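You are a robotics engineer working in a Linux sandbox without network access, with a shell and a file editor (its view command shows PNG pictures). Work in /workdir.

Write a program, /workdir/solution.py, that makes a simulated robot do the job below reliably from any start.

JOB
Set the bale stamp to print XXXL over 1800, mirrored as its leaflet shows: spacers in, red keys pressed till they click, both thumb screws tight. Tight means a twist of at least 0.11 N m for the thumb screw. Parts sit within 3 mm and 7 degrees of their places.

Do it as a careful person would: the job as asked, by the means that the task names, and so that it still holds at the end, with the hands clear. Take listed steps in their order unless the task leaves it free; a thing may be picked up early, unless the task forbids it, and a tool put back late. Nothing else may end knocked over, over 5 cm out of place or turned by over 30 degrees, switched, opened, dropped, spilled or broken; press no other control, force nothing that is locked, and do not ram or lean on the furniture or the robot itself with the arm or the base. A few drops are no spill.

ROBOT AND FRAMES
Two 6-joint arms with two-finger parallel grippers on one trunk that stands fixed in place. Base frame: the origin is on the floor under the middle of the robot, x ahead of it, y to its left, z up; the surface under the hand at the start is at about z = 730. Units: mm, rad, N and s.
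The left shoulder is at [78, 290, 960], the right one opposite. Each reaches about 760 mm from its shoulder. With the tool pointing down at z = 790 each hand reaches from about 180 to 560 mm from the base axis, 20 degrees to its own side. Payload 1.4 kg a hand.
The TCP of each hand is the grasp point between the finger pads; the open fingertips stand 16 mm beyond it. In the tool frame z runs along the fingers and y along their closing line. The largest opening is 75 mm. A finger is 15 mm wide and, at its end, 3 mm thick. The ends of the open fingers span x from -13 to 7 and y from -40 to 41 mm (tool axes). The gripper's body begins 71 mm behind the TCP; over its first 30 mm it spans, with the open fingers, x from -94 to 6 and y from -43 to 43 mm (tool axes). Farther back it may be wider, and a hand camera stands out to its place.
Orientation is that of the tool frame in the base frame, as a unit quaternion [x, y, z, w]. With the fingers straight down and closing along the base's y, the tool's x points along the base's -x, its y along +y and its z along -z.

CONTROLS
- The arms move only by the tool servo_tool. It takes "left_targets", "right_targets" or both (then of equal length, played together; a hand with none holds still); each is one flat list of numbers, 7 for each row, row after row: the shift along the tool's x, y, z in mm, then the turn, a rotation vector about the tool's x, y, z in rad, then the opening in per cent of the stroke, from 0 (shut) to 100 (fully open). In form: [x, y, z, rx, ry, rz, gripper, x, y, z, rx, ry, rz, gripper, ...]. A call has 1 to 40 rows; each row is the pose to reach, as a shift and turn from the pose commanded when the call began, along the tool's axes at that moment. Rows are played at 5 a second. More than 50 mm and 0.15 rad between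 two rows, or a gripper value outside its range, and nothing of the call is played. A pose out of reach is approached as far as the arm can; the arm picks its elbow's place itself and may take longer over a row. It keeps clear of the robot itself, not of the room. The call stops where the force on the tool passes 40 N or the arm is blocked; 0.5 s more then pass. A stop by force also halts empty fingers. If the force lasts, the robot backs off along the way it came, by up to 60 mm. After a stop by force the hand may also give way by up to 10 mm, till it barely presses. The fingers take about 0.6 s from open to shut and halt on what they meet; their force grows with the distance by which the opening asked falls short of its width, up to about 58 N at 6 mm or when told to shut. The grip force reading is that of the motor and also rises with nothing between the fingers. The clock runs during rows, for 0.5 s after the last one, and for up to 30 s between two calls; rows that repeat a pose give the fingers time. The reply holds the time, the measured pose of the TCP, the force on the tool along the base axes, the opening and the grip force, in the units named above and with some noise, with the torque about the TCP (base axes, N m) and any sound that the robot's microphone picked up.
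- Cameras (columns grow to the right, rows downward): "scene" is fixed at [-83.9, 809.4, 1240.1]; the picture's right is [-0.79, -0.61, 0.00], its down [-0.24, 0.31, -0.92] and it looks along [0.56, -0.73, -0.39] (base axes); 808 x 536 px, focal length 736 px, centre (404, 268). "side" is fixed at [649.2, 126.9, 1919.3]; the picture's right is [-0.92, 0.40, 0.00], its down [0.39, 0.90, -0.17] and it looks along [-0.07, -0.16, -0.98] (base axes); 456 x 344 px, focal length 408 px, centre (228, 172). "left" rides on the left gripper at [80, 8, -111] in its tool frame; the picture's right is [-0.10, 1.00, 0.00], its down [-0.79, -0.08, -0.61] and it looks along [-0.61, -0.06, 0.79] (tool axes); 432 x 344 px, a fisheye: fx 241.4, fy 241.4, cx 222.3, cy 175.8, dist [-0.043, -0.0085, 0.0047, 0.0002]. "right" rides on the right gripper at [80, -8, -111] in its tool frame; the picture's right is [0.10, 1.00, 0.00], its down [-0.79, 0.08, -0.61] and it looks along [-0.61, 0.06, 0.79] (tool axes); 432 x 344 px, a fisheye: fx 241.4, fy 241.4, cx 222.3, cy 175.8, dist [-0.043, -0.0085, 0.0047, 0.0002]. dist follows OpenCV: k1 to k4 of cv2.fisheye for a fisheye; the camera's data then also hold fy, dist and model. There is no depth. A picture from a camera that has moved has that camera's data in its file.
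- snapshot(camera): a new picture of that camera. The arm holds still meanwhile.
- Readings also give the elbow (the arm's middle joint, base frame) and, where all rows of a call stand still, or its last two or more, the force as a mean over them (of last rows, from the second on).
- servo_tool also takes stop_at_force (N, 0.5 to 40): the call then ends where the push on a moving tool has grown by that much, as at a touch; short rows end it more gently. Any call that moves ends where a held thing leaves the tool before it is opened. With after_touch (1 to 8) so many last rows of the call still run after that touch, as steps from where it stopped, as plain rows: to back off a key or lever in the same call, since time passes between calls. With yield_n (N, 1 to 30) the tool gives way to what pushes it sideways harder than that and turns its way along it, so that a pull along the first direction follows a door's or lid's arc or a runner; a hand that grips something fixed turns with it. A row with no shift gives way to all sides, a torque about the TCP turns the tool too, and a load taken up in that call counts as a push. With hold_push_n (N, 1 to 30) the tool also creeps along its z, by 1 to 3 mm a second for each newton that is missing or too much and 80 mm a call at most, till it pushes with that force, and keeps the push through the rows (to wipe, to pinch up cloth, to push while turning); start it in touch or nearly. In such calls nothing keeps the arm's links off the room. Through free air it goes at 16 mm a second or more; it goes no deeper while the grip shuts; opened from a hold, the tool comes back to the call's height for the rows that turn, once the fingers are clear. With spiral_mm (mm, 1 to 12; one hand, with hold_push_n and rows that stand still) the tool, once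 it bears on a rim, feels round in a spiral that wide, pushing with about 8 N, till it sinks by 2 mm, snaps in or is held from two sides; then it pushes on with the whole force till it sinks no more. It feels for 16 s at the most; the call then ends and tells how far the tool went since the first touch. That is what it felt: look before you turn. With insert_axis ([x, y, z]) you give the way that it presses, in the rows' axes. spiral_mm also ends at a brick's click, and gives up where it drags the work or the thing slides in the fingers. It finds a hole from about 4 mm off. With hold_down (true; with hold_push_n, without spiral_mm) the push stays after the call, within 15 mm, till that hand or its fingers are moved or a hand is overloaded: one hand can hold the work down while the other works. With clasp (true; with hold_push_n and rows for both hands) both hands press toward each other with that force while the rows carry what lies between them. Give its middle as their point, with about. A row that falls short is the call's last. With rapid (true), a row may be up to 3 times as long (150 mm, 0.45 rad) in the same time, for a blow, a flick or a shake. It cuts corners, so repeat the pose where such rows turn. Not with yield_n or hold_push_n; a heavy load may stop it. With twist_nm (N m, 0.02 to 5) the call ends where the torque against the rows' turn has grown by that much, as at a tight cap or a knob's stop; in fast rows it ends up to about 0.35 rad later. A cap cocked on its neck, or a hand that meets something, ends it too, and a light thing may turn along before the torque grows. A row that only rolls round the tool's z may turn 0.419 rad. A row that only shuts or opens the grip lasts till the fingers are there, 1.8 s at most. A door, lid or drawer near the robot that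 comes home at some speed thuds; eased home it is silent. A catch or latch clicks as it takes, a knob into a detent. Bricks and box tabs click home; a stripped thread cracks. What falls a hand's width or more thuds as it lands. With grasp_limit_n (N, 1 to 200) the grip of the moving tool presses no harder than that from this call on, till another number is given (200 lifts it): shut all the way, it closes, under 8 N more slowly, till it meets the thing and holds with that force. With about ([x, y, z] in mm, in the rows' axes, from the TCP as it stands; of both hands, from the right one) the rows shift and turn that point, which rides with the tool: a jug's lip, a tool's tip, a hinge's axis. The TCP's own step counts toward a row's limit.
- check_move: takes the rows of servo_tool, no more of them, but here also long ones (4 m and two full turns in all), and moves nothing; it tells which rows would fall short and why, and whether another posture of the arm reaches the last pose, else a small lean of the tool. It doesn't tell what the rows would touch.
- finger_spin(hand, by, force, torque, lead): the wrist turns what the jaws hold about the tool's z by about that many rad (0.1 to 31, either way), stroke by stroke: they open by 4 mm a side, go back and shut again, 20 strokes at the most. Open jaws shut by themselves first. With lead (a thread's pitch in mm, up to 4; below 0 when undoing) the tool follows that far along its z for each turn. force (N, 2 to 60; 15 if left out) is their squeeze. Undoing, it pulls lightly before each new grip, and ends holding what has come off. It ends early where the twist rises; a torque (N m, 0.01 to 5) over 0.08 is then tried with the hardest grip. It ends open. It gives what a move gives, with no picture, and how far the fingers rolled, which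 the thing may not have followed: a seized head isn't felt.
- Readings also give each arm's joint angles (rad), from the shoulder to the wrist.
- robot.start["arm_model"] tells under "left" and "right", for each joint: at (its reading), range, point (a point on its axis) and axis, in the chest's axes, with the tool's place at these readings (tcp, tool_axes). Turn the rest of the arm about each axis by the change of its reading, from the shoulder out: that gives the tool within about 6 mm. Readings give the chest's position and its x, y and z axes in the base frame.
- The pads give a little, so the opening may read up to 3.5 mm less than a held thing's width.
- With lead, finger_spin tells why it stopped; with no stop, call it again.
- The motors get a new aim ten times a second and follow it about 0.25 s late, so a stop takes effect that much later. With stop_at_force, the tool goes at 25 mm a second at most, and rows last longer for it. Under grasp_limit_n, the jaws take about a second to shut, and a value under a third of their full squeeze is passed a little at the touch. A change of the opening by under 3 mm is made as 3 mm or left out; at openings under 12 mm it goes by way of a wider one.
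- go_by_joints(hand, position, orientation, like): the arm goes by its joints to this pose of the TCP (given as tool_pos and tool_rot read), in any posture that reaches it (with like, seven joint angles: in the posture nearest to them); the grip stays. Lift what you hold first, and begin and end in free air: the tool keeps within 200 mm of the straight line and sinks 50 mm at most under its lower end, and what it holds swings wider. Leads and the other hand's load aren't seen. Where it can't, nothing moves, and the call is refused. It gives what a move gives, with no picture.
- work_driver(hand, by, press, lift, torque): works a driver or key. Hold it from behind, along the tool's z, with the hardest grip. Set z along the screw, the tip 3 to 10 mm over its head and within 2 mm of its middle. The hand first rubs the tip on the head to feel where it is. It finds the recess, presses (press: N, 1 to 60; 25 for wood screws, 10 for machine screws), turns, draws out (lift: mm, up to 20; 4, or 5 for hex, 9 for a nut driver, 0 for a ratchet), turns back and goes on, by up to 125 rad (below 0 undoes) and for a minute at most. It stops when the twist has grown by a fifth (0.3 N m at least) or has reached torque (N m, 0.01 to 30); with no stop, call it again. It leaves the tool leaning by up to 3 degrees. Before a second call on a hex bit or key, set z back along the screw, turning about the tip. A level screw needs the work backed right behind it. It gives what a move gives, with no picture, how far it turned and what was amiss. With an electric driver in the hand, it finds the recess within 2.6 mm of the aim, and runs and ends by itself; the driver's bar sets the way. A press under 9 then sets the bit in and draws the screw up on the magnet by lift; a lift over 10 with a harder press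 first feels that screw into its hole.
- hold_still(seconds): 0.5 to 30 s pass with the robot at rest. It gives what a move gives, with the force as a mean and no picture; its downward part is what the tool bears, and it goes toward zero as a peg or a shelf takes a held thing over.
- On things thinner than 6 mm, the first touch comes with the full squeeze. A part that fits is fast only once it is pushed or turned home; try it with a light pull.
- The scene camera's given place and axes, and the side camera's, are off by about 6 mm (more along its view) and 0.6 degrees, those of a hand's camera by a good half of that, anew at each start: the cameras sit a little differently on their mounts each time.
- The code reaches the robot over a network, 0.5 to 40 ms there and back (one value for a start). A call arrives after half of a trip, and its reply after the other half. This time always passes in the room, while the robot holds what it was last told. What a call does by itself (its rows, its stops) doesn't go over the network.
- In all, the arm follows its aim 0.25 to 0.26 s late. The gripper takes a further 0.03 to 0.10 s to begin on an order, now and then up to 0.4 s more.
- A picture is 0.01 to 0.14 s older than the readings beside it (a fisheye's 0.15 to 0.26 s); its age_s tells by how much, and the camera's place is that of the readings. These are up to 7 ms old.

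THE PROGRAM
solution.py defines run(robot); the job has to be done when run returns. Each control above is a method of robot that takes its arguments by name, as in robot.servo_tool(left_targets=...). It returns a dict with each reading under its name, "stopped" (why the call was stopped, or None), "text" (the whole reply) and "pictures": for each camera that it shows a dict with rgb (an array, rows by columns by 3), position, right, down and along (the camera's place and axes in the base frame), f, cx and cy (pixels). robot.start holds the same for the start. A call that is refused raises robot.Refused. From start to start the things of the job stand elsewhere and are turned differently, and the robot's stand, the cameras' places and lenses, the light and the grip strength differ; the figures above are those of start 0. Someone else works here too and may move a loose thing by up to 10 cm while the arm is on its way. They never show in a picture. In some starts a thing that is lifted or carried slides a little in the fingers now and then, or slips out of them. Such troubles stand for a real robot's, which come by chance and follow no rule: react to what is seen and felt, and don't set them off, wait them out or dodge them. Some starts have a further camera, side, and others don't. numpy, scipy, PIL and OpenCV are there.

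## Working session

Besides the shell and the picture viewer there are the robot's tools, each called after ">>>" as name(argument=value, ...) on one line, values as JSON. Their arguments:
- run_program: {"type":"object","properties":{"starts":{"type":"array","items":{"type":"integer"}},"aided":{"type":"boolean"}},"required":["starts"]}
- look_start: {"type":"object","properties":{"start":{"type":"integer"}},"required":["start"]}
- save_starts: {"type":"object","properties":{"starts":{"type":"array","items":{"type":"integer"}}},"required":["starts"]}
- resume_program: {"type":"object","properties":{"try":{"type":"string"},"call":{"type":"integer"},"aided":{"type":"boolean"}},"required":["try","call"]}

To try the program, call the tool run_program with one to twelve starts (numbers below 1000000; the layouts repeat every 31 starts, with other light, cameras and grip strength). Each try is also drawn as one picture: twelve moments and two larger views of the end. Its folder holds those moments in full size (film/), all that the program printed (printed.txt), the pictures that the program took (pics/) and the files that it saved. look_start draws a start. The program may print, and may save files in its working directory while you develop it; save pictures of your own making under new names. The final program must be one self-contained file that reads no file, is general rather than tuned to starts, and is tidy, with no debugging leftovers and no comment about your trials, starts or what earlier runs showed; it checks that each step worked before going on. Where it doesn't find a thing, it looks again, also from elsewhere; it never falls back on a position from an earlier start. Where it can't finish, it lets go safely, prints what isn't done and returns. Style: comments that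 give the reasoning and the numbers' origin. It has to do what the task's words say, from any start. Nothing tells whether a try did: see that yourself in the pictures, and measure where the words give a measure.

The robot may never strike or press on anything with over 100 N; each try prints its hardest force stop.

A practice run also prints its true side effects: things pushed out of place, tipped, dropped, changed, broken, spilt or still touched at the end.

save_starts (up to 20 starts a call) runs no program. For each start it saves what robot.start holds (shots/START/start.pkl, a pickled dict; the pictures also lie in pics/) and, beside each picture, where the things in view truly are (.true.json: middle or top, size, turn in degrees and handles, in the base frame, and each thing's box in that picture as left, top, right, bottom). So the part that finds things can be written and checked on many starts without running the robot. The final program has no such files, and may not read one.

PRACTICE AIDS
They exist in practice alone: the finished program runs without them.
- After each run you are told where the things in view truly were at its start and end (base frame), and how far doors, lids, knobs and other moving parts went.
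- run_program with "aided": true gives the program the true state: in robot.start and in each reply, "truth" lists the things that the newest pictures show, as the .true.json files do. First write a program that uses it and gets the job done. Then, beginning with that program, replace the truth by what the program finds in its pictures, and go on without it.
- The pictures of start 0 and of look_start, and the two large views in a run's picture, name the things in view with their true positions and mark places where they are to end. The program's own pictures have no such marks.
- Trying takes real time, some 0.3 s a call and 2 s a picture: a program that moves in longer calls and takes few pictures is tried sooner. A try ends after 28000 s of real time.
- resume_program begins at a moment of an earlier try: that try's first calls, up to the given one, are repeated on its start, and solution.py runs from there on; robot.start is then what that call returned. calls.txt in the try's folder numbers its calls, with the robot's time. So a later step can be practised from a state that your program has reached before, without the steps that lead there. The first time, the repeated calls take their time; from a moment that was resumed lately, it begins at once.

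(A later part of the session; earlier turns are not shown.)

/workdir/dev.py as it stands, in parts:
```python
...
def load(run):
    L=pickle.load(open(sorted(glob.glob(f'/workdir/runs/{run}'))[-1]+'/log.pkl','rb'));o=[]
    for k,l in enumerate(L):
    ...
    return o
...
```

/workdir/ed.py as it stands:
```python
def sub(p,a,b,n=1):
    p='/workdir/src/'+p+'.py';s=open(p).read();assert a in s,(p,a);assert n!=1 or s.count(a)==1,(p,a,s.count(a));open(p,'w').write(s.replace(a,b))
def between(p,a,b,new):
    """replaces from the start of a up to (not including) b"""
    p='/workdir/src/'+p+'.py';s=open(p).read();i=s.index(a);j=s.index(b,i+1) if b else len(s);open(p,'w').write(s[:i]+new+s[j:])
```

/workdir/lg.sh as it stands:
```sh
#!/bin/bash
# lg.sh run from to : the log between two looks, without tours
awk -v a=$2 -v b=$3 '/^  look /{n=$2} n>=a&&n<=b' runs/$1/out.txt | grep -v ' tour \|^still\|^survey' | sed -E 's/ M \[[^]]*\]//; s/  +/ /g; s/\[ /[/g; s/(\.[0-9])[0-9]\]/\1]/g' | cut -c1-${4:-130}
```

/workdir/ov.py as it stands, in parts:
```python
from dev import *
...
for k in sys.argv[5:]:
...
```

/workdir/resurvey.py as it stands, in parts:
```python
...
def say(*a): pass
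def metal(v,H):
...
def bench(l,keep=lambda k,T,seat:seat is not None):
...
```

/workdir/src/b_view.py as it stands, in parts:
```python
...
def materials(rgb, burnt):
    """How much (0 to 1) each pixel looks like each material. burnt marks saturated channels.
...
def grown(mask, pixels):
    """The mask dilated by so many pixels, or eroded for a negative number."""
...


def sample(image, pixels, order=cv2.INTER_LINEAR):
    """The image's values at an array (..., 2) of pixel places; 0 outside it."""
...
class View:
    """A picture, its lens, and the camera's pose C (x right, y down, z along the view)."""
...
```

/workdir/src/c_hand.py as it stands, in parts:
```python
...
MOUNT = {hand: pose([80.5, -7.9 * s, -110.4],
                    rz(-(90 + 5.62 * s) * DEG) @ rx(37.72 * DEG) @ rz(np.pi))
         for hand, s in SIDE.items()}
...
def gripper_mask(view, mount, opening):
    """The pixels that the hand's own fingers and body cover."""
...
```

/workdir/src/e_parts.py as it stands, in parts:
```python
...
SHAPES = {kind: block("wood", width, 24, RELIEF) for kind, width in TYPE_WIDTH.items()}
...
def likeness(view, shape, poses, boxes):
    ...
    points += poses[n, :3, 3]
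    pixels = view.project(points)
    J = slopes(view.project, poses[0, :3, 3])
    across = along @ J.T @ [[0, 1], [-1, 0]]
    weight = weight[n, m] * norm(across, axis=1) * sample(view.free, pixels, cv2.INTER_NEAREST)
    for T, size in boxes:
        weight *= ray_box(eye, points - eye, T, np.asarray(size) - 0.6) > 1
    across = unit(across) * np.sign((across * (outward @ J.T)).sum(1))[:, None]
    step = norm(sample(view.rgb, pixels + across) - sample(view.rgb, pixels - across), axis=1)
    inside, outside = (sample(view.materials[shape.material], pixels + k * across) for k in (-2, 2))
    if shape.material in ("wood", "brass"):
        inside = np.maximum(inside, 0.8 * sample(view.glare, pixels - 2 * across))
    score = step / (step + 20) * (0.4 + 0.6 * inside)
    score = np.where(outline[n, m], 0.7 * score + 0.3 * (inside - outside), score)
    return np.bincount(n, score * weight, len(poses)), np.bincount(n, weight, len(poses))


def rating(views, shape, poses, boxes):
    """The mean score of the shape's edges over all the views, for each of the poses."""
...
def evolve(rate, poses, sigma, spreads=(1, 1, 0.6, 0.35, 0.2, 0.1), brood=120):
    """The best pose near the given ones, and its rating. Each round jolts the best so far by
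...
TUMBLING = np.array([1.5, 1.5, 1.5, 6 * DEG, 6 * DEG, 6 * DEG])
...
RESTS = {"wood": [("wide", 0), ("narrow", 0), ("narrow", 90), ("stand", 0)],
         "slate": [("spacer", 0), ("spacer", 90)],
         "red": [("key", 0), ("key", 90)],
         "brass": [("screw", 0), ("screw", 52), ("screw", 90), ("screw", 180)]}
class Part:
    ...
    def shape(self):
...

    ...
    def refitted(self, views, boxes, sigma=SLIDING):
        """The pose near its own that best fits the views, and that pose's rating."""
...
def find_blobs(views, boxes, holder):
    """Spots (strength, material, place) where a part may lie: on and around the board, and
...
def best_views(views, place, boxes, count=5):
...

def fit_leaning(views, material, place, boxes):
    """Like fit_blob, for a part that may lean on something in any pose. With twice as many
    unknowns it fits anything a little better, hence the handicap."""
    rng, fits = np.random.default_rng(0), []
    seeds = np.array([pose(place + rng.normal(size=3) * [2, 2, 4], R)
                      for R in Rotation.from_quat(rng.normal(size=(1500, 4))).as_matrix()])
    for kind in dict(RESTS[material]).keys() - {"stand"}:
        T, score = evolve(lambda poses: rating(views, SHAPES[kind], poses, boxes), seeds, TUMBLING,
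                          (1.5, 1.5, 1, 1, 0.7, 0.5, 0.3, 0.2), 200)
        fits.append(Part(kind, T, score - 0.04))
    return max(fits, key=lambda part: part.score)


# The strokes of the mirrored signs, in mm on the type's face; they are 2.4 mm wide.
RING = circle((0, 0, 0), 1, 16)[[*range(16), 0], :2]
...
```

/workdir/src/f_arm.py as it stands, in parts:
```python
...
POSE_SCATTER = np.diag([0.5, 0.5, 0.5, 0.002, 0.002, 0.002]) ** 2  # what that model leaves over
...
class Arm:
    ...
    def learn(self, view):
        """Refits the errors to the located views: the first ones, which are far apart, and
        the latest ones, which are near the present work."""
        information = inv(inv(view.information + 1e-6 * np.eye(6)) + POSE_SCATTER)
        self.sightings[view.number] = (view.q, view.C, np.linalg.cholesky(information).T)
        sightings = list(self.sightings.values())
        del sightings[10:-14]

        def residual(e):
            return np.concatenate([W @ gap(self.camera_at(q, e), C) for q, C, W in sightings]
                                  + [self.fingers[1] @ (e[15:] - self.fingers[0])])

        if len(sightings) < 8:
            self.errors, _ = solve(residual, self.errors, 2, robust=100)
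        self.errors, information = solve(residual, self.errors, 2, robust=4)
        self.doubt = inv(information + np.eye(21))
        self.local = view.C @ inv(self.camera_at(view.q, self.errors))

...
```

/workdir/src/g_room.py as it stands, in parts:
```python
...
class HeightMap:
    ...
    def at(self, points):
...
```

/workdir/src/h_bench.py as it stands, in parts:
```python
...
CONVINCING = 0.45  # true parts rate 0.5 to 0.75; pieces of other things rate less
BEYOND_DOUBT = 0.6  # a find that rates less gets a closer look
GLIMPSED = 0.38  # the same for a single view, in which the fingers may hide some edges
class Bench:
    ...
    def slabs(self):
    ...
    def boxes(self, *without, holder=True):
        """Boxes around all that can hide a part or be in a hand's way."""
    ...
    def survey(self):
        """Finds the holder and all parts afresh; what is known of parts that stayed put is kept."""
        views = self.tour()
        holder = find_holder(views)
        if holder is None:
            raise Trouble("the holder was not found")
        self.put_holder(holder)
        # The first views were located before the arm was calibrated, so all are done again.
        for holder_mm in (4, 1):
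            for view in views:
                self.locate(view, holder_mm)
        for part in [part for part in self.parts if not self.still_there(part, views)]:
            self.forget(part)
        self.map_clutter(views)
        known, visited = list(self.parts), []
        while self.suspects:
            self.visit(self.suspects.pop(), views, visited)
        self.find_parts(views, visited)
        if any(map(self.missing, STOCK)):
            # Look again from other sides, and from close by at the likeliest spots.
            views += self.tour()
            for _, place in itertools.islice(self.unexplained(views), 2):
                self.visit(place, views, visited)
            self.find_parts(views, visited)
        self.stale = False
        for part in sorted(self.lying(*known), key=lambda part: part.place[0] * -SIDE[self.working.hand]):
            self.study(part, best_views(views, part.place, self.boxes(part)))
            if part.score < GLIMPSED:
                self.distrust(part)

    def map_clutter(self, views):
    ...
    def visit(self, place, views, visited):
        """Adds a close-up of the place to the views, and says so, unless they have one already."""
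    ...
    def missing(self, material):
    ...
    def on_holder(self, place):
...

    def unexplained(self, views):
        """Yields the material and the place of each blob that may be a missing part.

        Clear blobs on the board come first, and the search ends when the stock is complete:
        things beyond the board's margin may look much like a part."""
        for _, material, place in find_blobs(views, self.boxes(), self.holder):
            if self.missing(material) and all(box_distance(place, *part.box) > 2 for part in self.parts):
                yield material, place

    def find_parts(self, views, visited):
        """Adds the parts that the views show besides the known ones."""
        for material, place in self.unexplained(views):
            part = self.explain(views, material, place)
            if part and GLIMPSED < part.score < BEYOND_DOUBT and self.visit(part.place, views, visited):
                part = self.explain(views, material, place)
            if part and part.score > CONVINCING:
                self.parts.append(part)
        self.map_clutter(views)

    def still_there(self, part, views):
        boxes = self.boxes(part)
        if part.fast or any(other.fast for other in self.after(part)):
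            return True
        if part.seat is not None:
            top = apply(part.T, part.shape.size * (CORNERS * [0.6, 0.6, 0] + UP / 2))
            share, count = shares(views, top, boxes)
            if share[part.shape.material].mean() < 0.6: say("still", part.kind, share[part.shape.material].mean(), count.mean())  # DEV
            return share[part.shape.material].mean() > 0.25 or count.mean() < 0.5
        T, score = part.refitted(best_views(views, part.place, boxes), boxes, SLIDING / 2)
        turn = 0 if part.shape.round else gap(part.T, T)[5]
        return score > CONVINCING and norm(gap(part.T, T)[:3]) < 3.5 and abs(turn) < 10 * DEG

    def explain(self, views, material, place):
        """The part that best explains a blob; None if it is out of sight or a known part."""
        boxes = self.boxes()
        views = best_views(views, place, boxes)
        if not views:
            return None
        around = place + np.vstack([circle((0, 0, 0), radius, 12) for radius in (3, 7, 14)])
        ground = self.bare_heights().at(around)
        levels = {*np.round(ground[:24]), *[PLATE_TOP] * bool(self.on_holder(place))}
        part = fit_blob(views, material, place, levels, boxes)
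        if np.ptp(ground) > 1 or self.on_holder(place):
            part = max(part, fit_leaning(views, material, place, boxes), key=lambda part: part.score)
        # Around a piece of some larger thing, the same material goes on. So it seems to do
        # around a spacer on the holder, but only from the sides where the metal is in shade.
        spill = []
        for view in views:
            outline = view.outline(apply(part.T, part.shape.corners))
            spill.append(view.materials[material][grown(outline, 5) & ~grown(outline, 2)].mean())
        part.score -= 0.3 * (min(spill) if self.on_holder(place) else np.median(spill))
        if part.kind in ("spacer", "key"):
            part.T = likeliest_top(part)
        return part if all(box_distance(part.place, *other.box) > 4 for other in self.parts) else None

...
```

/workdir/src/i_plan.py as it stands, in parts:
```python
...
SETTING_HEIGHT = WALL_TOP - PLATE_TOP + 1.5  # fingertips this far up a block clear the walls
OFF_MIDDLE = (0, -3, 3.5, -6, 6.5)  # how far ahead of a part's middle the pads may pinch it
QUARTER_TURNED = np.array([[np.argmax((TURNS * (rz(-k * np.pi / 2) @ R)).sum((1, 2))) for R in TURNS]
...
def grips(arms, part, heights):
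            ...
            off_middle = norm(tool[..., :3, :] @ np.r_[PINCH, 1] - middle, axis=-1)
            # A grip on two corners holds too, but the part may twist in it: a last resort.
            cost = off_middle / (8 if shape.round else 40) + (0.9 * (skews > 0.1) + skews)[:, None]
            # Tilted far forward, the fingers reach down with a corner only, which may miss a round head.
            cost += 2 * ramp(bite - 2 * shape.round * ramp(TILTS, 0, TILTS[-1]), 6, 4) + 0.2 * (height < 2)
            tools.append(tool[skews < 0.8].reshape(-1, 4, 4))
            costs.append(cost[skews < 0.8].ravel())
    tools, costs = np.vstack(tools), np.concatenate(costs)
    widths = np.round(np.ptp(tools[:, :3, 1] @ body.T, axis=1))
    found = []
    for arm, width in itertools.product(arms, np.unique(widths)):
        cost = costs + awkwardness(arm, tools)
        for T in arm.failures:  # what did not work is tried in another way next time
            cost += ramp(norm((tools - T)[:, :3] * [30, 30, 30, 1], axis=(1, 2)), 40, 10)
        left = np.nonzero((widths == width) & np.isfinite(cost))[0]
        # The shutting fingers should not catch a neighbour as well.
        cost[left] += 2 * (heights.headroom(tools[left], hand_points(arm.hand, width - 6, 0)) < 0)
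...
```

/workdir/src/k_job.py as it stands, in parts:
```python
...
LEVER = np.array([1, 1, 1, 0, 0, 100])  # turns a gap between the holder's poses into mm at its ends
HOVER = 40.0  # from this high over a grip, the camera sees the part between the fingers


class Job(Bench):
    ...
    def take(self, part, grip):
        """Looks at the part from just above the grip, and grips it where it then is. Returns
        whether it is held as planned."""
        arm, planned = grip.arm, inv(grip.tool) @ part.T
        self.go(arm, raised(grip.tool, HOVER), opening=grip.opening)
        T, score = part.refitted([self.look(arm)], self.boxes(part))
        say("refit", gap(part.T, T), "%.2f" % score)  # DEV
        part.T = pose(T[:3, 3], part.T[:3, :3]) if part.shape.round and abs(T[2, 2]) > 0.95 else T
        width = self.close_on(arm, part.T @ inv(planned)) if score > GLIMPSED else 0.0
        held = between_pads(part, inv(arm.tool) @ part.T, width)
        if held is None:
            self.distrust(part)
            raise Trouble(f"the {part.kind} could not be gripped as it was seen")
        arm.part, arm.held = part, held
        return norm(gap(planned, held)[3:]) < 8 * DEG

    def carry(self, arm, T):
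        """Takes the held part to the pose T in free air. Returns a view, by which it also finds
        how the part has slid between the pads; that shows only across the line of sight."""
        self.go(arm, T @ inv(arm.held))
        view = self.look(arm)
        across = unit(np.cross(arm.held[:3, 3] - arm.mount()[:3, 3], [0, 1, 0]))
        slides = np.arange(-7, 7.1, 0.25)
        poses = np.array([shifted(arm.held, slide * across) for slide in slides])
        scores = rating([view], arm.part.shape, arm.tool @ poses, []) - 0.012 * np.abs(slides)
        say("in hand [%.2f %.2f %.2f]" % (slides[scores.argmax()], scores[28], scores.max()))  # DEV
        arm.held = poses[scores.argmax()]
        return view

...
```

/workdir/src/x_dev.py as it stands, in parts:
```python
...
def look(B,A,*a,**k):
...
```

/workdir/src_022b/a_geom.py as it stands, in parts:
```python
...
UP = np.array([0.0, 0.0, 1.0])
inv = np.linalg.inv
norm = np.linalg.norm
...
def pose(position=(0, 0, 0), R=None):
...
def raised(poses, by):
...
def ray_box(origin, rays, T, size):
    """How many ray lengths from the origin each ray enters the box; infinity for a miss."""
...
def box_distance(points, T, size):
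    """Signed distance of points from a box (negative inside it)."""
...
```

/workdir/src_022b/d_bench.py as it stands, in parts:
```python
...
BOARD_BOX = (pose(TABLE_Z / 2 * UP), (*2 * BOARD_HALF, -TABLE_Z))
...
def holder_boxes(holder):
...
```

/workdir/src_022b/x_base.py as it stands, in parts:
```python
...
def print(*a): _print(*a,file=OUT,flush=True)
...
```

View /workdir/v/a.png

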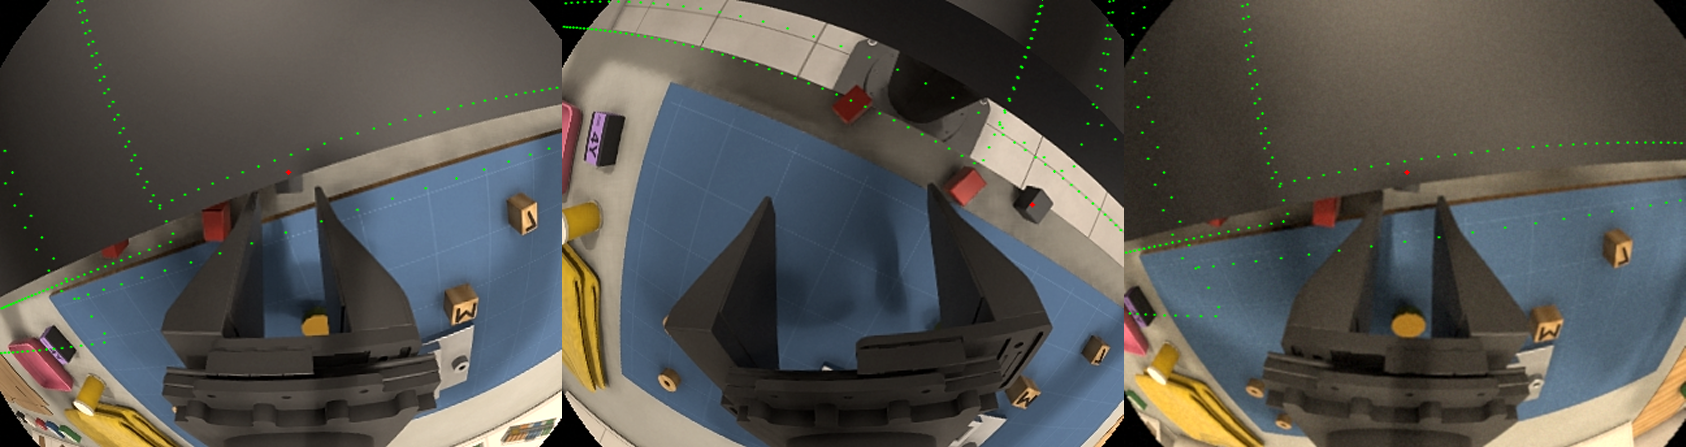

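```bash
cd /workdir && cat > e1.py <<'EOF'
from ed import *
sub('f_arm','inv(inv(view.information + 1e-6 * np.eye(6)) + POSE_SCATTER)','inv(inv(view.information + 1e-5 * inv(POSE_SCATTER)) + POSE_SCATTER)')
sub('k_job','HOVER = 40.0  # from this high over a grip, the camera sees the part between the fingers\n','')
sub('i_plan','OFF_MIDDLE = ','HOVER = 40.0  # from this high over a grip, the camera sees the part between the fingers\nOFF_MIDDLE = ')
sub('i_plan','''    widths = np.round(''','''    # Where the slab would hide the part from the hovering camera, it has to be gripped blind.
    sight = np.linspace(middle + 10 * UP, raised(tools, HOVER)[:, :3] @ MOUNT["left"][:, 3], 12)[3:]
    costs += (heights.at(sight) > sight[..., 2]).any(0)
    widths = np.round(''')
sub('k_job','''        T, score = part.refitted([self.look(arm)], self.boxes(part))
        say("refit"''','''        view = self.look(arm)
        hidden = any(ray_box(part.place, view.C[:3, 3] - part.place, *slab) < 1 for slab in self.slabs())
        T, score = (part.T, 1.0) if hidden else part.refitted([view], self.boxes(part))
        say("refit"''')
between('e_parts','def fit_leaning','# The strokes of the mirrored','''def fit_leaning(views, material, place, boxes, solids):
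    """Like fit_blob, for a part that may lean on something in any pose, but not sink into the
    solids. With twice as many unknowns it fits anything a little better, hence the handicap."""
    def rate(shape, poses):
        points = np.swapaxes(poses[:, :3, :3] @ shape.points[::3].T + poses[:, :3, 3:], 1, 2)
        sunk = -np.min([box_distance(points, *solid).min(1) for solid in solids], 0)
        return rating(views, shape, poses, boxes) - 0.04 * np.maximum(sunk, 1)

    rng = np.random.default_rng(0)
    seeds = np.array([pose(place + rng.normal(size=3) * [2, 2, 4], R)
                      for R in Rotation.from_quat(rng.normal(size=(1500, 4))).as_matrix()])
    fits = [Part(kind, *evolve(functools.partial(rate, SHAPES[kind]), seeds, TUMBLING,
                               (1.5, 1.5, 1, 1, 0.7, 0.5, 0.3, 0.2), 200))
            for kind in dict(RESTS[material]) if kind != "stand"]
    return max(fits, key=lambda part: part.score)


''')
sub('h_bench','''            part = max(part, fit_leaning(views, material, place, boxes), key=lambda part: part.score)
''','''            leaning = fit_leaning(views, material, place, boxes, [BOARD_BOX, *holder_boxes(self.holder)[:2]])
            part = max(part, leaning, key=lambda part: part.score)
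''')
sub('h_bench','''            spill.append(view.materials[material][grown(outline, 5) & ~grown(outline, 2)].mean())
''','''            rim = grown(outline, 5) & ~grown(outline, 2)
            spill.append(view.materials[material][rim].sum() / max(rim.sum(), 1))
''')
EOF
python e1.py; cat > t40.py <<'EOF'
from resurvey import *
import dev;dev.say=say
L=pickle.load(open('/tmp/l48.pkl','rb'));P=np.array([34,-193,1.]);V={}
for l in L:
    v=View(l['pic']);v.C=l['C'];v.l=l;v.free&=~grown(gripper_mask(v,l['mount'],l['width']),3);V[l['k']]=v
B=bench(V[307].l,lambda k,T,s:k!='spacer' or s is not None)
for v in V.values(): metal(v,v.l['H'] if v.l['H'] is not None else V[12].l['H'])
for ks in (range(12),range(13),range(26),[*range(12),68],[*range(12),102],[*range(12),119],[*range(12),160],[*range(12),29]):
    vs=[V[k] for k in ks];p=B.explain(vs,'slate',P);bv=best_views(vs,P,B.boxes())
    print(p.place,'%.2f'%p.score,[(v.l['k'],'%.2f'%rating([v],p.shape,p.T[None],B.boxes())[0]) for v in bv])
print([('%.2f'%s,pl.round().tolist()) for s,m,pl in find_blobs([V[k] for k in range(12)],B.boxes(),V[12].l['H']) if m=='slate'][:12])
EOF
python t40.py
```

```text
[  33.61 -193.54    1.  ] 0.45 [(11, '0.44'), (5, '0.42'), (9, '0.47'), (3, '0.55')]
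[  33.66 -193.66    1.  ] 0.41 [(12, '0.40'), (11, '0.44'), (5, '0.42'), (9, '0.47'), (3, '0.55')]
[  33.43 -193.5     1.  ] 0.39 [(12, '0.40'), (18, '0.47'), (24, '0.33'), (11, '0.43'), (5, '0.42')]
[  33.44 -193.08    1.  ] 0.46 [(68, '0.46'), (11, '0.43'), (5, '0.42'), (9, '0.46'), (3, '0.55')]
[  33.72 -193.23    1.  ] 0.44 [(102, '0.51'), (11, '0.44'), (5, '0.42'), (9, '0.47'), (3, '0.55')]
[  33.46 -193.45    1.  ] 0.41 [(119, '0.45'), (11, '0.43'), (5, '0.42'), (9, '0.47'), (3, '0.55')]
[  33.22 -193.42    1.  ] 0.42 [(160, '0.38'), (11, '0.43'), (5, '0.42'), (9, '0.47'), (3, '0.55')]
[  33.63 -193.29    1.  ] 0.45 [(29, '0.46'), (11, '0.44'), (5, '0.42'), (9, '0.46'), (3, '0.55')]
[('0.60', [240.0, -150.0, 13.0]), ('0.37', [30.0, -192.0, 3.0]), ('0.19', [365.0, -90.0, 3.0]), ('0.03', [368.0, -108.0, 3.0]), ('-0.08', [245.0, -205.0, 3.0]), ('-0.17', [-140.0, -222.0, 3.0])]
```

```bash
cd /workdir && cat > e1.py <<'EOF'
from ed import *
sub('e_parts','''    step = norm(sample(view.rgb, pixels + across) - sample(view.rgb, pixels - across), axis=1)
''','''    step = norm(sample(view.rgb, pixels + across) - sample(view.rgb, pixels - across), axis=1)
    faint = np.interp(sample(view.grey, pixels), (40, 100), (11, 20))  # all steps shrink in shade
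''')
sub('e_parts','step / (step + 20)','step / (step + faint)')
sub('h_bench','''            self.find_parts(views, visited)
        self.stale = False''','''            for part in sorted(self.find_parts(views, visited), key=lambda part: -part.score):
                if self.missing(part.shape.material) and self.vacant(part.place) and not self.on_holder(part.place):
                    self.parts.append(part)
        self.map_clutter(views)
        self.stale = False''')
between('h_bench','    def find_parts','    def still_there','''    def find_parts(self, views, visited):
        """Adds the parts that the views show besides the known ones. Returns the near misses."""
        near_misses = []
        for material, place in self.unexplained(views):
            part = self.explain(views, material, place)
            if part and GLIMPSED < part.score < BEYOND_DOUBT and self.visit(part.place, views, visited):
                part = self.explain(views, material, place)
            if part and part.score > GLIMPSED:
                (self.parts if part.score > CONVINCING else near_misses).append(part)
        return near_misses

''')
sub('h_bench','''    def unexplained(''','''    def vacant(self, place, margin=4):
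        return all(box_distance(place, *part.box) > margin for part in self.parts)

    def unexplained(''')
sub('h_bench','all(box_distance(place, *part.box) > 2 for part in self.parts)','self.vacant(place, 2)')
sub('h_bench','all(box_distance(part.place, *other.box) > 4 for other in self.parts)','self.vacant(part.place)')
EOF
python e1.py; python t40.py; python t36.py
```

```text
[  33.67 -193.49    1.  ] 0.48 [(11, '0.45'), (5, '0.47'), (9, '0.48'), (3, '0.58')]
[  33.68 -193.73    1.  ] 0.44 [(12, '0.43'), (11, '0.46'), (5, '0.47'), (9, '0.49'), (3, '0.58')]
[  33.43 -193.5     1.  ] 0.43 [(12, '0.43'), (18, '0.50'), (24, '0.38'), (11, '0.45'), (5, '0.47')]
[  33.6  -193.33    1.  ] 0.49 [(68, '0.48'), (11, '0.45'), (5, '0.47'), (9, '0.48'), (3, '0.58')]
[  33.83 -193.39    1.  ] 0.47 [(102, '0.53'), (11, '0.46'), (5, '0.47'), (9, '0.48'), (3, '0.58')]
[  33.76 -193.4     1.  ] 0.45 [(119, '0.49'), (11, '0.45'), (5, '0.47'), (9, '0.49'), (3, '0.58')]
[  33.57 -193.38    1.  ] 0.46 [(160, '0.42'), (11, '0.45'), (5, '0.47'), (9, '0.49'), (3, '0.58')]
[  33.63 -193.29    1.  ] 0.49 [(29, '0.52'), (11, '0.45'), (5, '0.47'), (9, '0.47'), (3, '0.58')]
[('0.60', [240.0, -150.0, 13.0]), ('0.37', [30.0, -192.0, 3.0]), ('0.19', [365.0, -90.0, 3.0]), ('0.03', [368.0, -108.0, 3.0]), ('-0.08', [245.0, -205.0, 3.0]), ('-0.17', [-140.0, -222.0, 3.0])]
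spacer 0.69 spacer 1.0 | key 0.77 key 0.1 | spacer 0.62 spacer 1.0 | key 0.74 key 0.4 | narrow 0.57 1 1.3 | wide 0.63 0 1.0 | narrow 0.65 7 1.6 | narrow 0.62 8 1.7 | narrow 0.65 X 1.7 | narrow 0.66 X 1.2 | wide 0.68 M 1.1 | stand 0.76 screw 67.0 | screw 0.65 screw 0.9 | narrow 0.62 0 1.4 | stand 0.75 key 73.7 | narrow 0.62 X 1.6 | screw 0.63 screw 0.8 | narrow 0.59 L 2.0 | {'wood': 0, 'slate': 0, 'red': 0, 'brass': 0}
spacer 0.67 spacer 0.9 | spacer 0.61 spacer 1.1 | narrow 0.60 1 1.2 | key 0.77 key 0.1 | wide 0.64 0 1.0 | key 0.71 key 0.5 | narrow 0.68 7 1.2 | wide 0.67 X 1.1 | narrow 0.67 X 1.3 | narrow 0.63 8 1.6 | screw 0.67 screw 1.2 | wide 0.68 M 1.0 | stand 0.75 screw 66.8 | stand 0.72 key 73.8 | wide 0.67 X 1.5 | wide 0.60 0 1.1 | screw 0.60 screw 0.7 | narrow 0.60 L 0.7 | {'wood': 0, 'slate': 0, 'red': 0, 'brass': 0}
```

```bash
cd /workdir && grep -n -B7 TROUBLE runs/025_start35/out.txt | sed -E 's/ M \[[^]]*\]//; s/  +/ /g; s/\[ /[/g' | cut -c1-170
```

```text
35- dragged l 203.7 at [30.57 24.15 27.38] F [5.8, 0.8, 1.0] w 39.6
36- look 24 l drag [0.6 -0.5 -0.43] 0.81 0.81 [5.68 55.14 -0.24] 
37-step at call 63
38-transfer X [81.25 -26.66 12. ] [0. 0. 1.] right 0.25 True tilt 12 [50.79 82.95 20. ] [0. 0. 1.]
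39-gone? X [81.25 -26.66 12. ] 0.0 1.0
40- look 25 r take [0.66 -0.24 0.03] 0.78 0.80 [5.87 55.04 -0.21] STALE
41-refit [-5.63 2.06 0. 0. 0. -0.08] 0.03
42:TROUBLE the X could not be gripped as it was seen 
--
71-stands X 0.92
72-step at call 108
73-transfer X [-273.25 65.32 12. ] [0. 0. 1.] left 0.29 True tilt 12 [30.93 83.16 20. ] [0. 0. 1.]
74- look 42 l take [0.13 0.65 0.79] 0.83 0.69 [4.81 53.97 -0.4 ] 
75-refit [1. 0.08 0. 0. 0. 0.02] 0.66
76- shut l 371.5 at [-274.06 64.52 33.05] F [-2.5, -0.9, 2.7] w 20.6
77-EVENT 373.7 stopped in row 8 (left hand): the held thing left the tool; the commanded pose is now the measured one None
78:TROUBLE a part slipped out of the fingers 
--
129-put [1.09 0.3 0. -0. -0. 0.02] 0.59
130-step at call 183
131-transfer X [-243.98 -74.83 12. ] [0. 0. 1.] left 0.29 True tilt 12 [8.45 82.88 20. ] [0. 0. 1.]
132- look 66 l take [0.46 0. 0.22] 0.87 0.44 [4.34 55.4 0.54] 
133-refit [-1.5 -0.61 0. 0. 0. -0. ] 0.64
134- shut l 594.8 at [-246.18 -74.94 33.04] F [-2.2, -0.7, 3.8] w 20.6
135-EVENT 598.6 stopped in row 16 (left hand): the held thing left the tool; the commanded pose is now the measured one None
136:TROUBLE a part slipped out of the fingers 
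--
200- down [0.34 -0.32 -1.1 ] l 827.4 at [51.55 26.78 38.77] F [1.5, -1.2, 5.3] w 20.9
201- look 91 l set_block [0.7 0.22 0.39] 0.81 0.79 [5.36 55.14 -0.16] 
202-stands 1 0.93
203-step at call 273
204-transfer wide [-104.93 -188.7 0.5 ] [0.19 -0.98 0. ] left 2.72 False tilt -12 [-70. -125. 10.5] [-1. -0. 0.]
205- look 92 l take [-0.51 0.9 -0.05] 0.67 0.44 [5.97 54.69 -0.43] 
206-refit [0. 0. 0. 0. 0. 0.] 0.00
207:TROUBLE the wide could not be gripped as it was seen 
--
348-EVENT 1352.3 None snap
349- press 15 l 1352.3 at [-48.37 82.59 38.49] F [-2.4, -1.3, 15.4] w 20.6
350- look 143 l set_block [-0.05 0.02 0.39] 0.81 0.61 [5.85 55.07 -0.29] 
351-step at call 455
352-transfer key [348.21 -22.34 1. ] [1. 0.02 0. ] right 2.47 False tilt 0 [280. -25. 11.] [-1. -0. 0.]
353- look 144 r take [-0.33 -0.7 -0.14] 0.82 0.00 [5.85 55.07 -0.29] 
354-refit [-0.09 0.35 0. 0. 0. 0.02] 0.26
355:TROUBLE the key could not be gripped as it was seen 
--
370- look 156 l tour [-1.28 -0.65 -0.24] 0.89 0.63 [5.97 54.59 -0.24] 
371- look 157 r visit [-0.59 0. 0.2 ] 0.81 0.71 [6.29 54.95 -0.21] STALE
372-survey M(-64,-50)0.70 7(-126,-115)0.69 screw(-3,-95)0.65 stand(245,100)0.77 screw(171,178)0.77 stand(245,20)0.75 key^(348,-22)0.68 seated [0, 1, 2, 3, 4, 5, 6, 7, 8, 
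373-step at call 486
374-transfer key [347.63 -21.77 1. ] [1. 0.02 0. ] right 2.51 False tilt 38 [210. -100. 13.61] [-0.19 -0.19 0.96]
375- look 158 r take [0.36 0.12 0.11] 0.89 0.56 [6.33 55.46 -0.11] 
376-refit [-2.51 -4.59 0. 0. 0. -0.33] 0.06
377:TROUBLE the key could not be gripped as it was seen 
```

```bash
cd /workdir && python ov.py 025_start35 3 1.3 0,0,432,260 144 158 172; cp v/a.png v/b.png; for r in 47 54; do grep -n -B5 'TROUBLE the holder' runs/025_start$r/out.txt | sed -E 's/ M \[[^]]*\]//; s/  +/ /g; s/\[ /[/g' | cut -c1-170; done; grep -c TROUBLE runs/025*/out.txt; python ov.py 025_start54 3 1.3 0,0,432,260 171 172 173
```

```text
339-EVENT 1282.7 stopped in row 3 (right hand): the torque grew by the amount asked; the commanded pose is now the measured one None
340- stroke 1 [50. 373. -764. 368. -1. -1496.] r 1282.7 at [-5.21 -29.81 40.86] F [1.1, 1.1, 3.8] w 23.6
341-tight after 5.99
342- land r let_go h12 off [1.1 0.5 3.5] lag [-2 -2 -6 5 10 9] [-0.3, -0.3, 1.1] [0.65 1.35 0.25 1.45 1.6 0.34]
343- look 112 r tighten [-0.79 2.46 -0.25] 0.19 0.25 [74.57 1.36 19.04] 
344:TROUBLE the holder is not where it was 
471- look 172 r tighten [1.33 -3.54 0.71] 0.71 0.56 [65.42 -11.19 30.15] 
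472- land r tighten h12 off [-0.7 2.5 3.9] lag [0 -31 56 -27 7 9] [-1.7, -0.9, 0.2] [0.36 1.4 0.34 1.36 1.54 0.79]
473- stroke 59 [1. -10. 5. -2. -2. -13.] r 1993.3 at [138.79 32.09 41.64] F [-4.5, -1.0, 2.2] w 23.2
474- land r tighten h8 off [-0.3 1.4 4.6] lag [0 -57 105 -54 7 8] [-0.8, -0.2, 2.5] [0.36 1.37 0.34 1.39 1.54 0.79]
475- look 173 r tighten [2.07 -0.45 -0.41] 0.20 0.09 [65.42 -11.19 30.15] 
476:TROUBLE the holder is not where it was 
runs/025_start31/out.txt:0
runs/025_start35/out.txt:6
runs/025_start37/out.txt:15
runs/025_start38/out.txt:0
runs/025_start40/out.txt:0
runs/025_start42/out.txt:1
runs/025_start47/out.txt:1
runs/025_start48/out.txt:15
runs/025_start52/out.txt:0
runs/025_start54/out.txt:1
```

View /workdir/v/b.png

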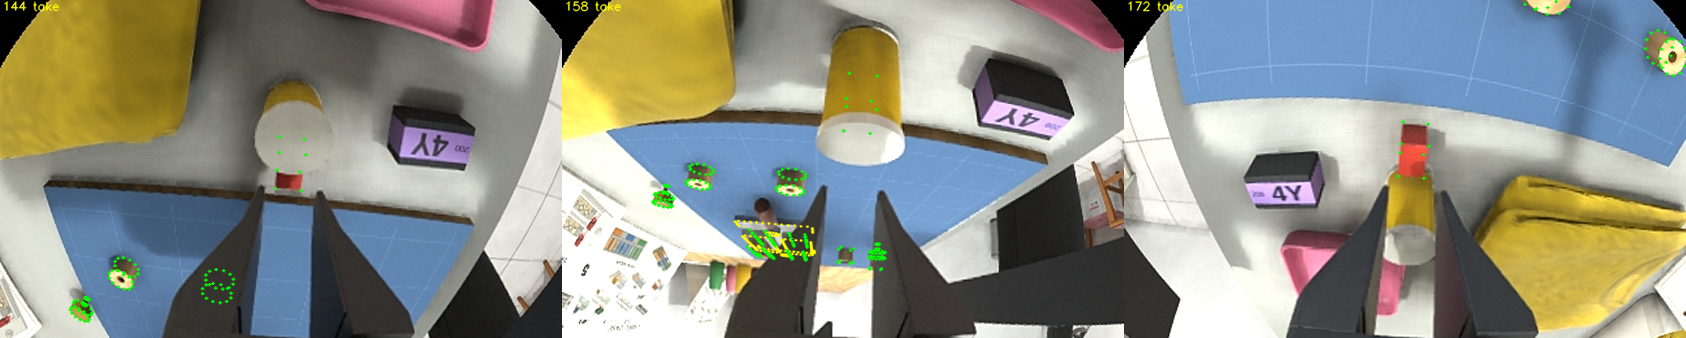

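View /workdir/v/a.png

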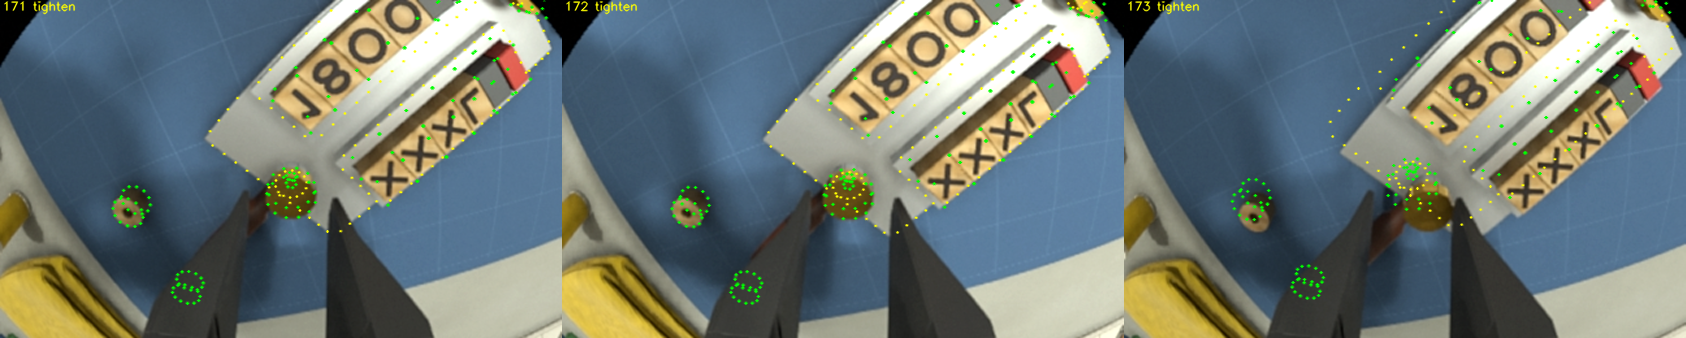

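```bash
cd /workdir && for r in 47 54; do echo == $r; grep -n '^drag\|^tighten\|tight after' runs/025_start$r/out.txt; done; grep -h '^tighten' runs/025*/out.txt | awk '{printf "%s %d | ",$2,$4+.5}'; echo; ./lg.sh 025_start47 99 112 150 | head -50;  ./lg.sh 025_start54 160 174 150 | tail -22
```

```text
== 47
51:drag [ 90.   -70.     0.     0.     0.     0.44] ['0', 'spacer']
62:drag [ 90.   -70.     0.     0.     0.     0.44] ['spacer']
73:drag [ 90.   -70.     0.     0.     0.     0.44] []
279:tighten right 105.0 90.0
341:tight after 5.99
== 54
69:drag [ 70.   -90.     0.     0.     0.     0.44] ['0', 'screw']
80:drag [ 70.   -90.     0.     0.     0.     0.44] ['screw']
91:drag [ 70.   -90.     0.     0.     0.     0.44] []
97:drag [ 20.   -20.     0.     0.     0.     0.09] []
347:tighten left 502.5 180.0
378:tight after 6.00
395:tighten right 67.5 59.99999999999999
495:tighten right 37.49999999999999 29.999999999999996
510:tight after 0.37
left 180 | right 60 | left 180 | right 180 | left 180 | right 180 | right 180 | right 180 | left 180 | right 180 | right 90 | left 90 | right 60 | left 180 | right 60 | right 30 | 
 look 99 r tighten [0.32 -0.45 -0.7] 0.75 0.74 [78.28 -7.63 23.6] 
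 stroke 89 [1. -4. 7. -4. -7. -13.] r 1089.1 at [-1.26 -44.03 40.2] F [0.2, 0.5, 2.4] w 23.2
 look 100 r tighten [0.13 0.39 -0.2] 0.80 0.76 [78.06 -7.58 23.5] 
 stroke 89 [-0. -1. 10. -17. -5. -10.] r 1104.5 at [-1.74 -42.05 37.9] F [0.6, 1.1, -0.8] w 23.4
 look 101 r tighten [-0.56 -0.21 0.4 ] 0.80 0.75 [78.01 -7.55 23.5] 
 land r tighten h12 off [-0.6 0.7 3.1] lag [0 9 -22 22 8 7] [-2.0, -1.6, -0.5] [0.66 1.23 0.65 1.19 1.6 0.3]
 stroke 89 [2. -6. 1. 3. -6. -14.] r 1119.6 at [-2.3 -43.56 42.0] F [-0.7, 0.3, 4.5] w 23.2
 look 102 r tighten [-0.99 0.66 0.0] 0.67 0.74 [78.1 -7.5 23.5] 
 stroke 89 [-0. -1. -8. 5. -7. -19.] r 1134.8 at [-2.24 -42.01 41.5] F [-2.8, -1.3, 3.7] w 23.2
 look 103 r tighten [-0.49 0.17 1.3] 0.64 0.75 [78.06 -7.51 23.5] 
 stroke 89 [-2. 8. -6. -5. -13. -16.] r 1150.1 at [-2.67 -41.54 37.4] F [-0.6, 1.4, -0.8] w 23.4
 look 104 r tighten [-0.24 1.35 2.6] 0.68 0.74 [78.1 -7.35 23.4] 
 stroke 89 [2. 2. 0. -12. -7. -8.] r 1165.4 at [-3.77 -41.34 38.1] F [-1.0, 0.0, -1.5] w 23.4
 look 105 r tighten [-0.12 -0.05 0.4] 0.70 0.72 [77.76 -7.17 23.3] 
 stroke 89 [1. 4. -1. -8. -7. -10.] r 1183.3 at [-3.3 -41.31 37.2 ] F [1.0, 1.6, -1.0] w 23.4
 look 106 r tighten [-0.07 -0.83 -1. ] 0.78 0.72 [77.48 -6.74 23.1] 
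 stroke 89 [1. -0. -5. 7. -4. -16.] r 1201.2 at [-2.25 -41.64 39.5] F [-1.4, -1.5, 3.0] w 23.4
 look 107 r tighten [1.02 -1.34 -0.7] 0.79 0.73 [77.01 -6.85 23.0] 
 stroke 89 [0. -4. 4. -2. 0. -11.] r 1219.2 at [-2.01 -40.99 38.6] F [1.0, 0.7, 2.0] w 23.4
 land r tighten h8 off [-1.6 2.6 4.3] lag [-1 6 -24 16 7 6] [-2.3, -2.2, -0.1] [0.66 1.25 0.57 1.25 1.6 0.3]
 look 108 r tighten [1.19 -1.39 -0.1 ] 0.80 0.73 [76.69 -5.64 22.4] 
 stroke 89 [-2. 6. -5. 5. -6. -15.] r 1237.0 at [-2.21 -39.42 36.1 ] F [0.0, 0.3, 1.8] w 23.4
 look 109 r tighten [1.67 -0.84 0.1] 0.72 0.72 [76.49 -5.43 22.2] 
 stroke 89 [2. 11. -18. 3. 0. -15.] r 1255.7 at [-5.23 -36.65 36.4] F [0.2, -0.5, -0.1] w 23.4
 look 110 r tighten [1.72 -1.68 -0.2] 0.75 0.70 [74.73 -3.16 21.2] 
EVENT 1269.9 stopped in row 5 (right hand): the torque grew by the amount asked; the commanded pose is now the measured one None
 stroke 13 [32. 328. -643. 307. 1. -1313.] r 1269.9 at [-5.25 -32.75 35.0] F [-3.7, -2.2, 0.0] w 23.4
 look 111 r tighten [3.49 -2.74 -1.3] 0.75 0.72 [74.57 1.36 19.0] 
 land r tighten h12 off [2.8 -3.9 2.8] lag [1 -60 113 -59 10 7] [0.0, 0.6, 0.3] [0.66 1.37 0.37 1.31 1.6 0.3]
EVENT 1282.7 stopped in row 3 (right hand): the torque grew by the amount asked; the commanded pose is now the measured one None
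 stroke 1 [50. 373. -764. 368. -1. -1496.] r 1282.7 at [-5.21 -29.81 40.8] F [1.1, 1.1, 3.8] w 23.6
tight after 5.99
 land r let_go h12 off [1.1 0.5 3.5] lag [-2 -2 -6 5 10 9] [-0.3, -0.3, 1.1] [0.65 1.35 0.25 1.45 1.6 0.3]
 look 112 r tighten [-0.79 2.46 -0.2] 0.19 0.25 [74.57 1.36 19.0] 
TROUBLE the holder is not where it was 
step at call 518
 look 166 r tighten [0.47 -0.42 0.1] 0.66 0.54 [66.4 -13.43 29.5] 
 stroke 59 [2. -7. 7. -2. -1. -17.] r 1900.8 at [140.59 27.47 40.4 ] F [0.3, -0.5, 3.5] w 23.2
 look 167 r tighten [0.87 -0.08 -0.1] 0.70 0.54 [66.3 -13.46 29.5] 
 land r tighten h12 off [-0.4 1.8 3.1] lag [-1 -6 6 1 5 5] [-1.0, -0.2, 1.2] [0.36 1.29 0.56 1.26 1.53 0.7]
 stroke 59 [2. -4. 3. 0. -1. -16.] r 1916.3 at [140.12 27.35 39.6] F [-0.8, -0.1, 2.4] w 23.2
 look 168 r tighten [0.32 -0.44 0.2 ] 0.70 0.55 [66.2 -13.43 29.5] 
 stroke 59 [1. -12. 16. -15. -1. -8.] r 1931.6 at [140.04 28.85 40.2] F [1.5, 0.1, 3.9] w 23.2
 look 169 r tighten [0.18 -0.15 0.6] 0.64 0.57 [65.31 -12.5 30.2] 
 land r tighten h12 off [-0.1 2. 3.7] lag [-1 1 -9 12 7 5] [-0.4, 0.6, 1.3] [0.36 1.32 0.49 1.29 1.54 0.7]
 stroke 59 [2. -9. 17. -13. -5. -10.] r 1947.0 at [138.26 28.85 38.4] F [1.2, 0.4, 1.5] w 23.2
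 look 170 r tighten [0.21 -1.06 -0.2] 0.60 0.53 [65.44 -12.48 30.2] 
 stroke 59 [3. 0. 6. -9. 0. -11.] r 1962.5 at [138.64 29.95 36.3] F [1.7, 1.7, 0.1] w 23.2
 look 171 r tighten [1.24 -0.3 1.0] 0.67 0.58 [65.42 -11.56 30.4] 
 stroke 59 [1. -0. 4. -1. -6. -15.] r 1977.8 at [138.7 29.96 37.2] F [1.7, 1.1, 0.1] w 23.2
 land r tighten h8 off [-1.8 2.2 3.8] lag [2 12 -34 20 7 5] [-0.2, -0.2, 0.7] [0.36 1.38 0.32 1.4 1.54 0.7]
 look 172 r tighten [1.33 -3.54 0.7] 0.71 0.56 [65.42 -11.19 30.1] 
 land r tighten h12 off [-0.7 2.5 3.9] lag [0 -31 56 -27 7 9] [-1.7, -0.9, 0.2] [0.36 1.4 0.34 1.36 1.54 0.7]
 stroke 59 [1. -10. 5. -2. -2. -13.] r 1993.3 at [138.79 32.09 41.6] F [-4.5, -1.0, 2.2] w 23.2
 land r tighten h8 off [-0.3 1.4 4.6] lag [0 -57 105 -54 7 8] [-0.8, -0.2, 2.5] [0.36 1.37 0.34 1.39 1.54 0.7]
 look 173 r tighten [2.07 -0.45 -0.4] 0.20 0.09 [65.42 -11.19 30.1] 
TROUBLE the holder is not where it was 
step at call 812
```

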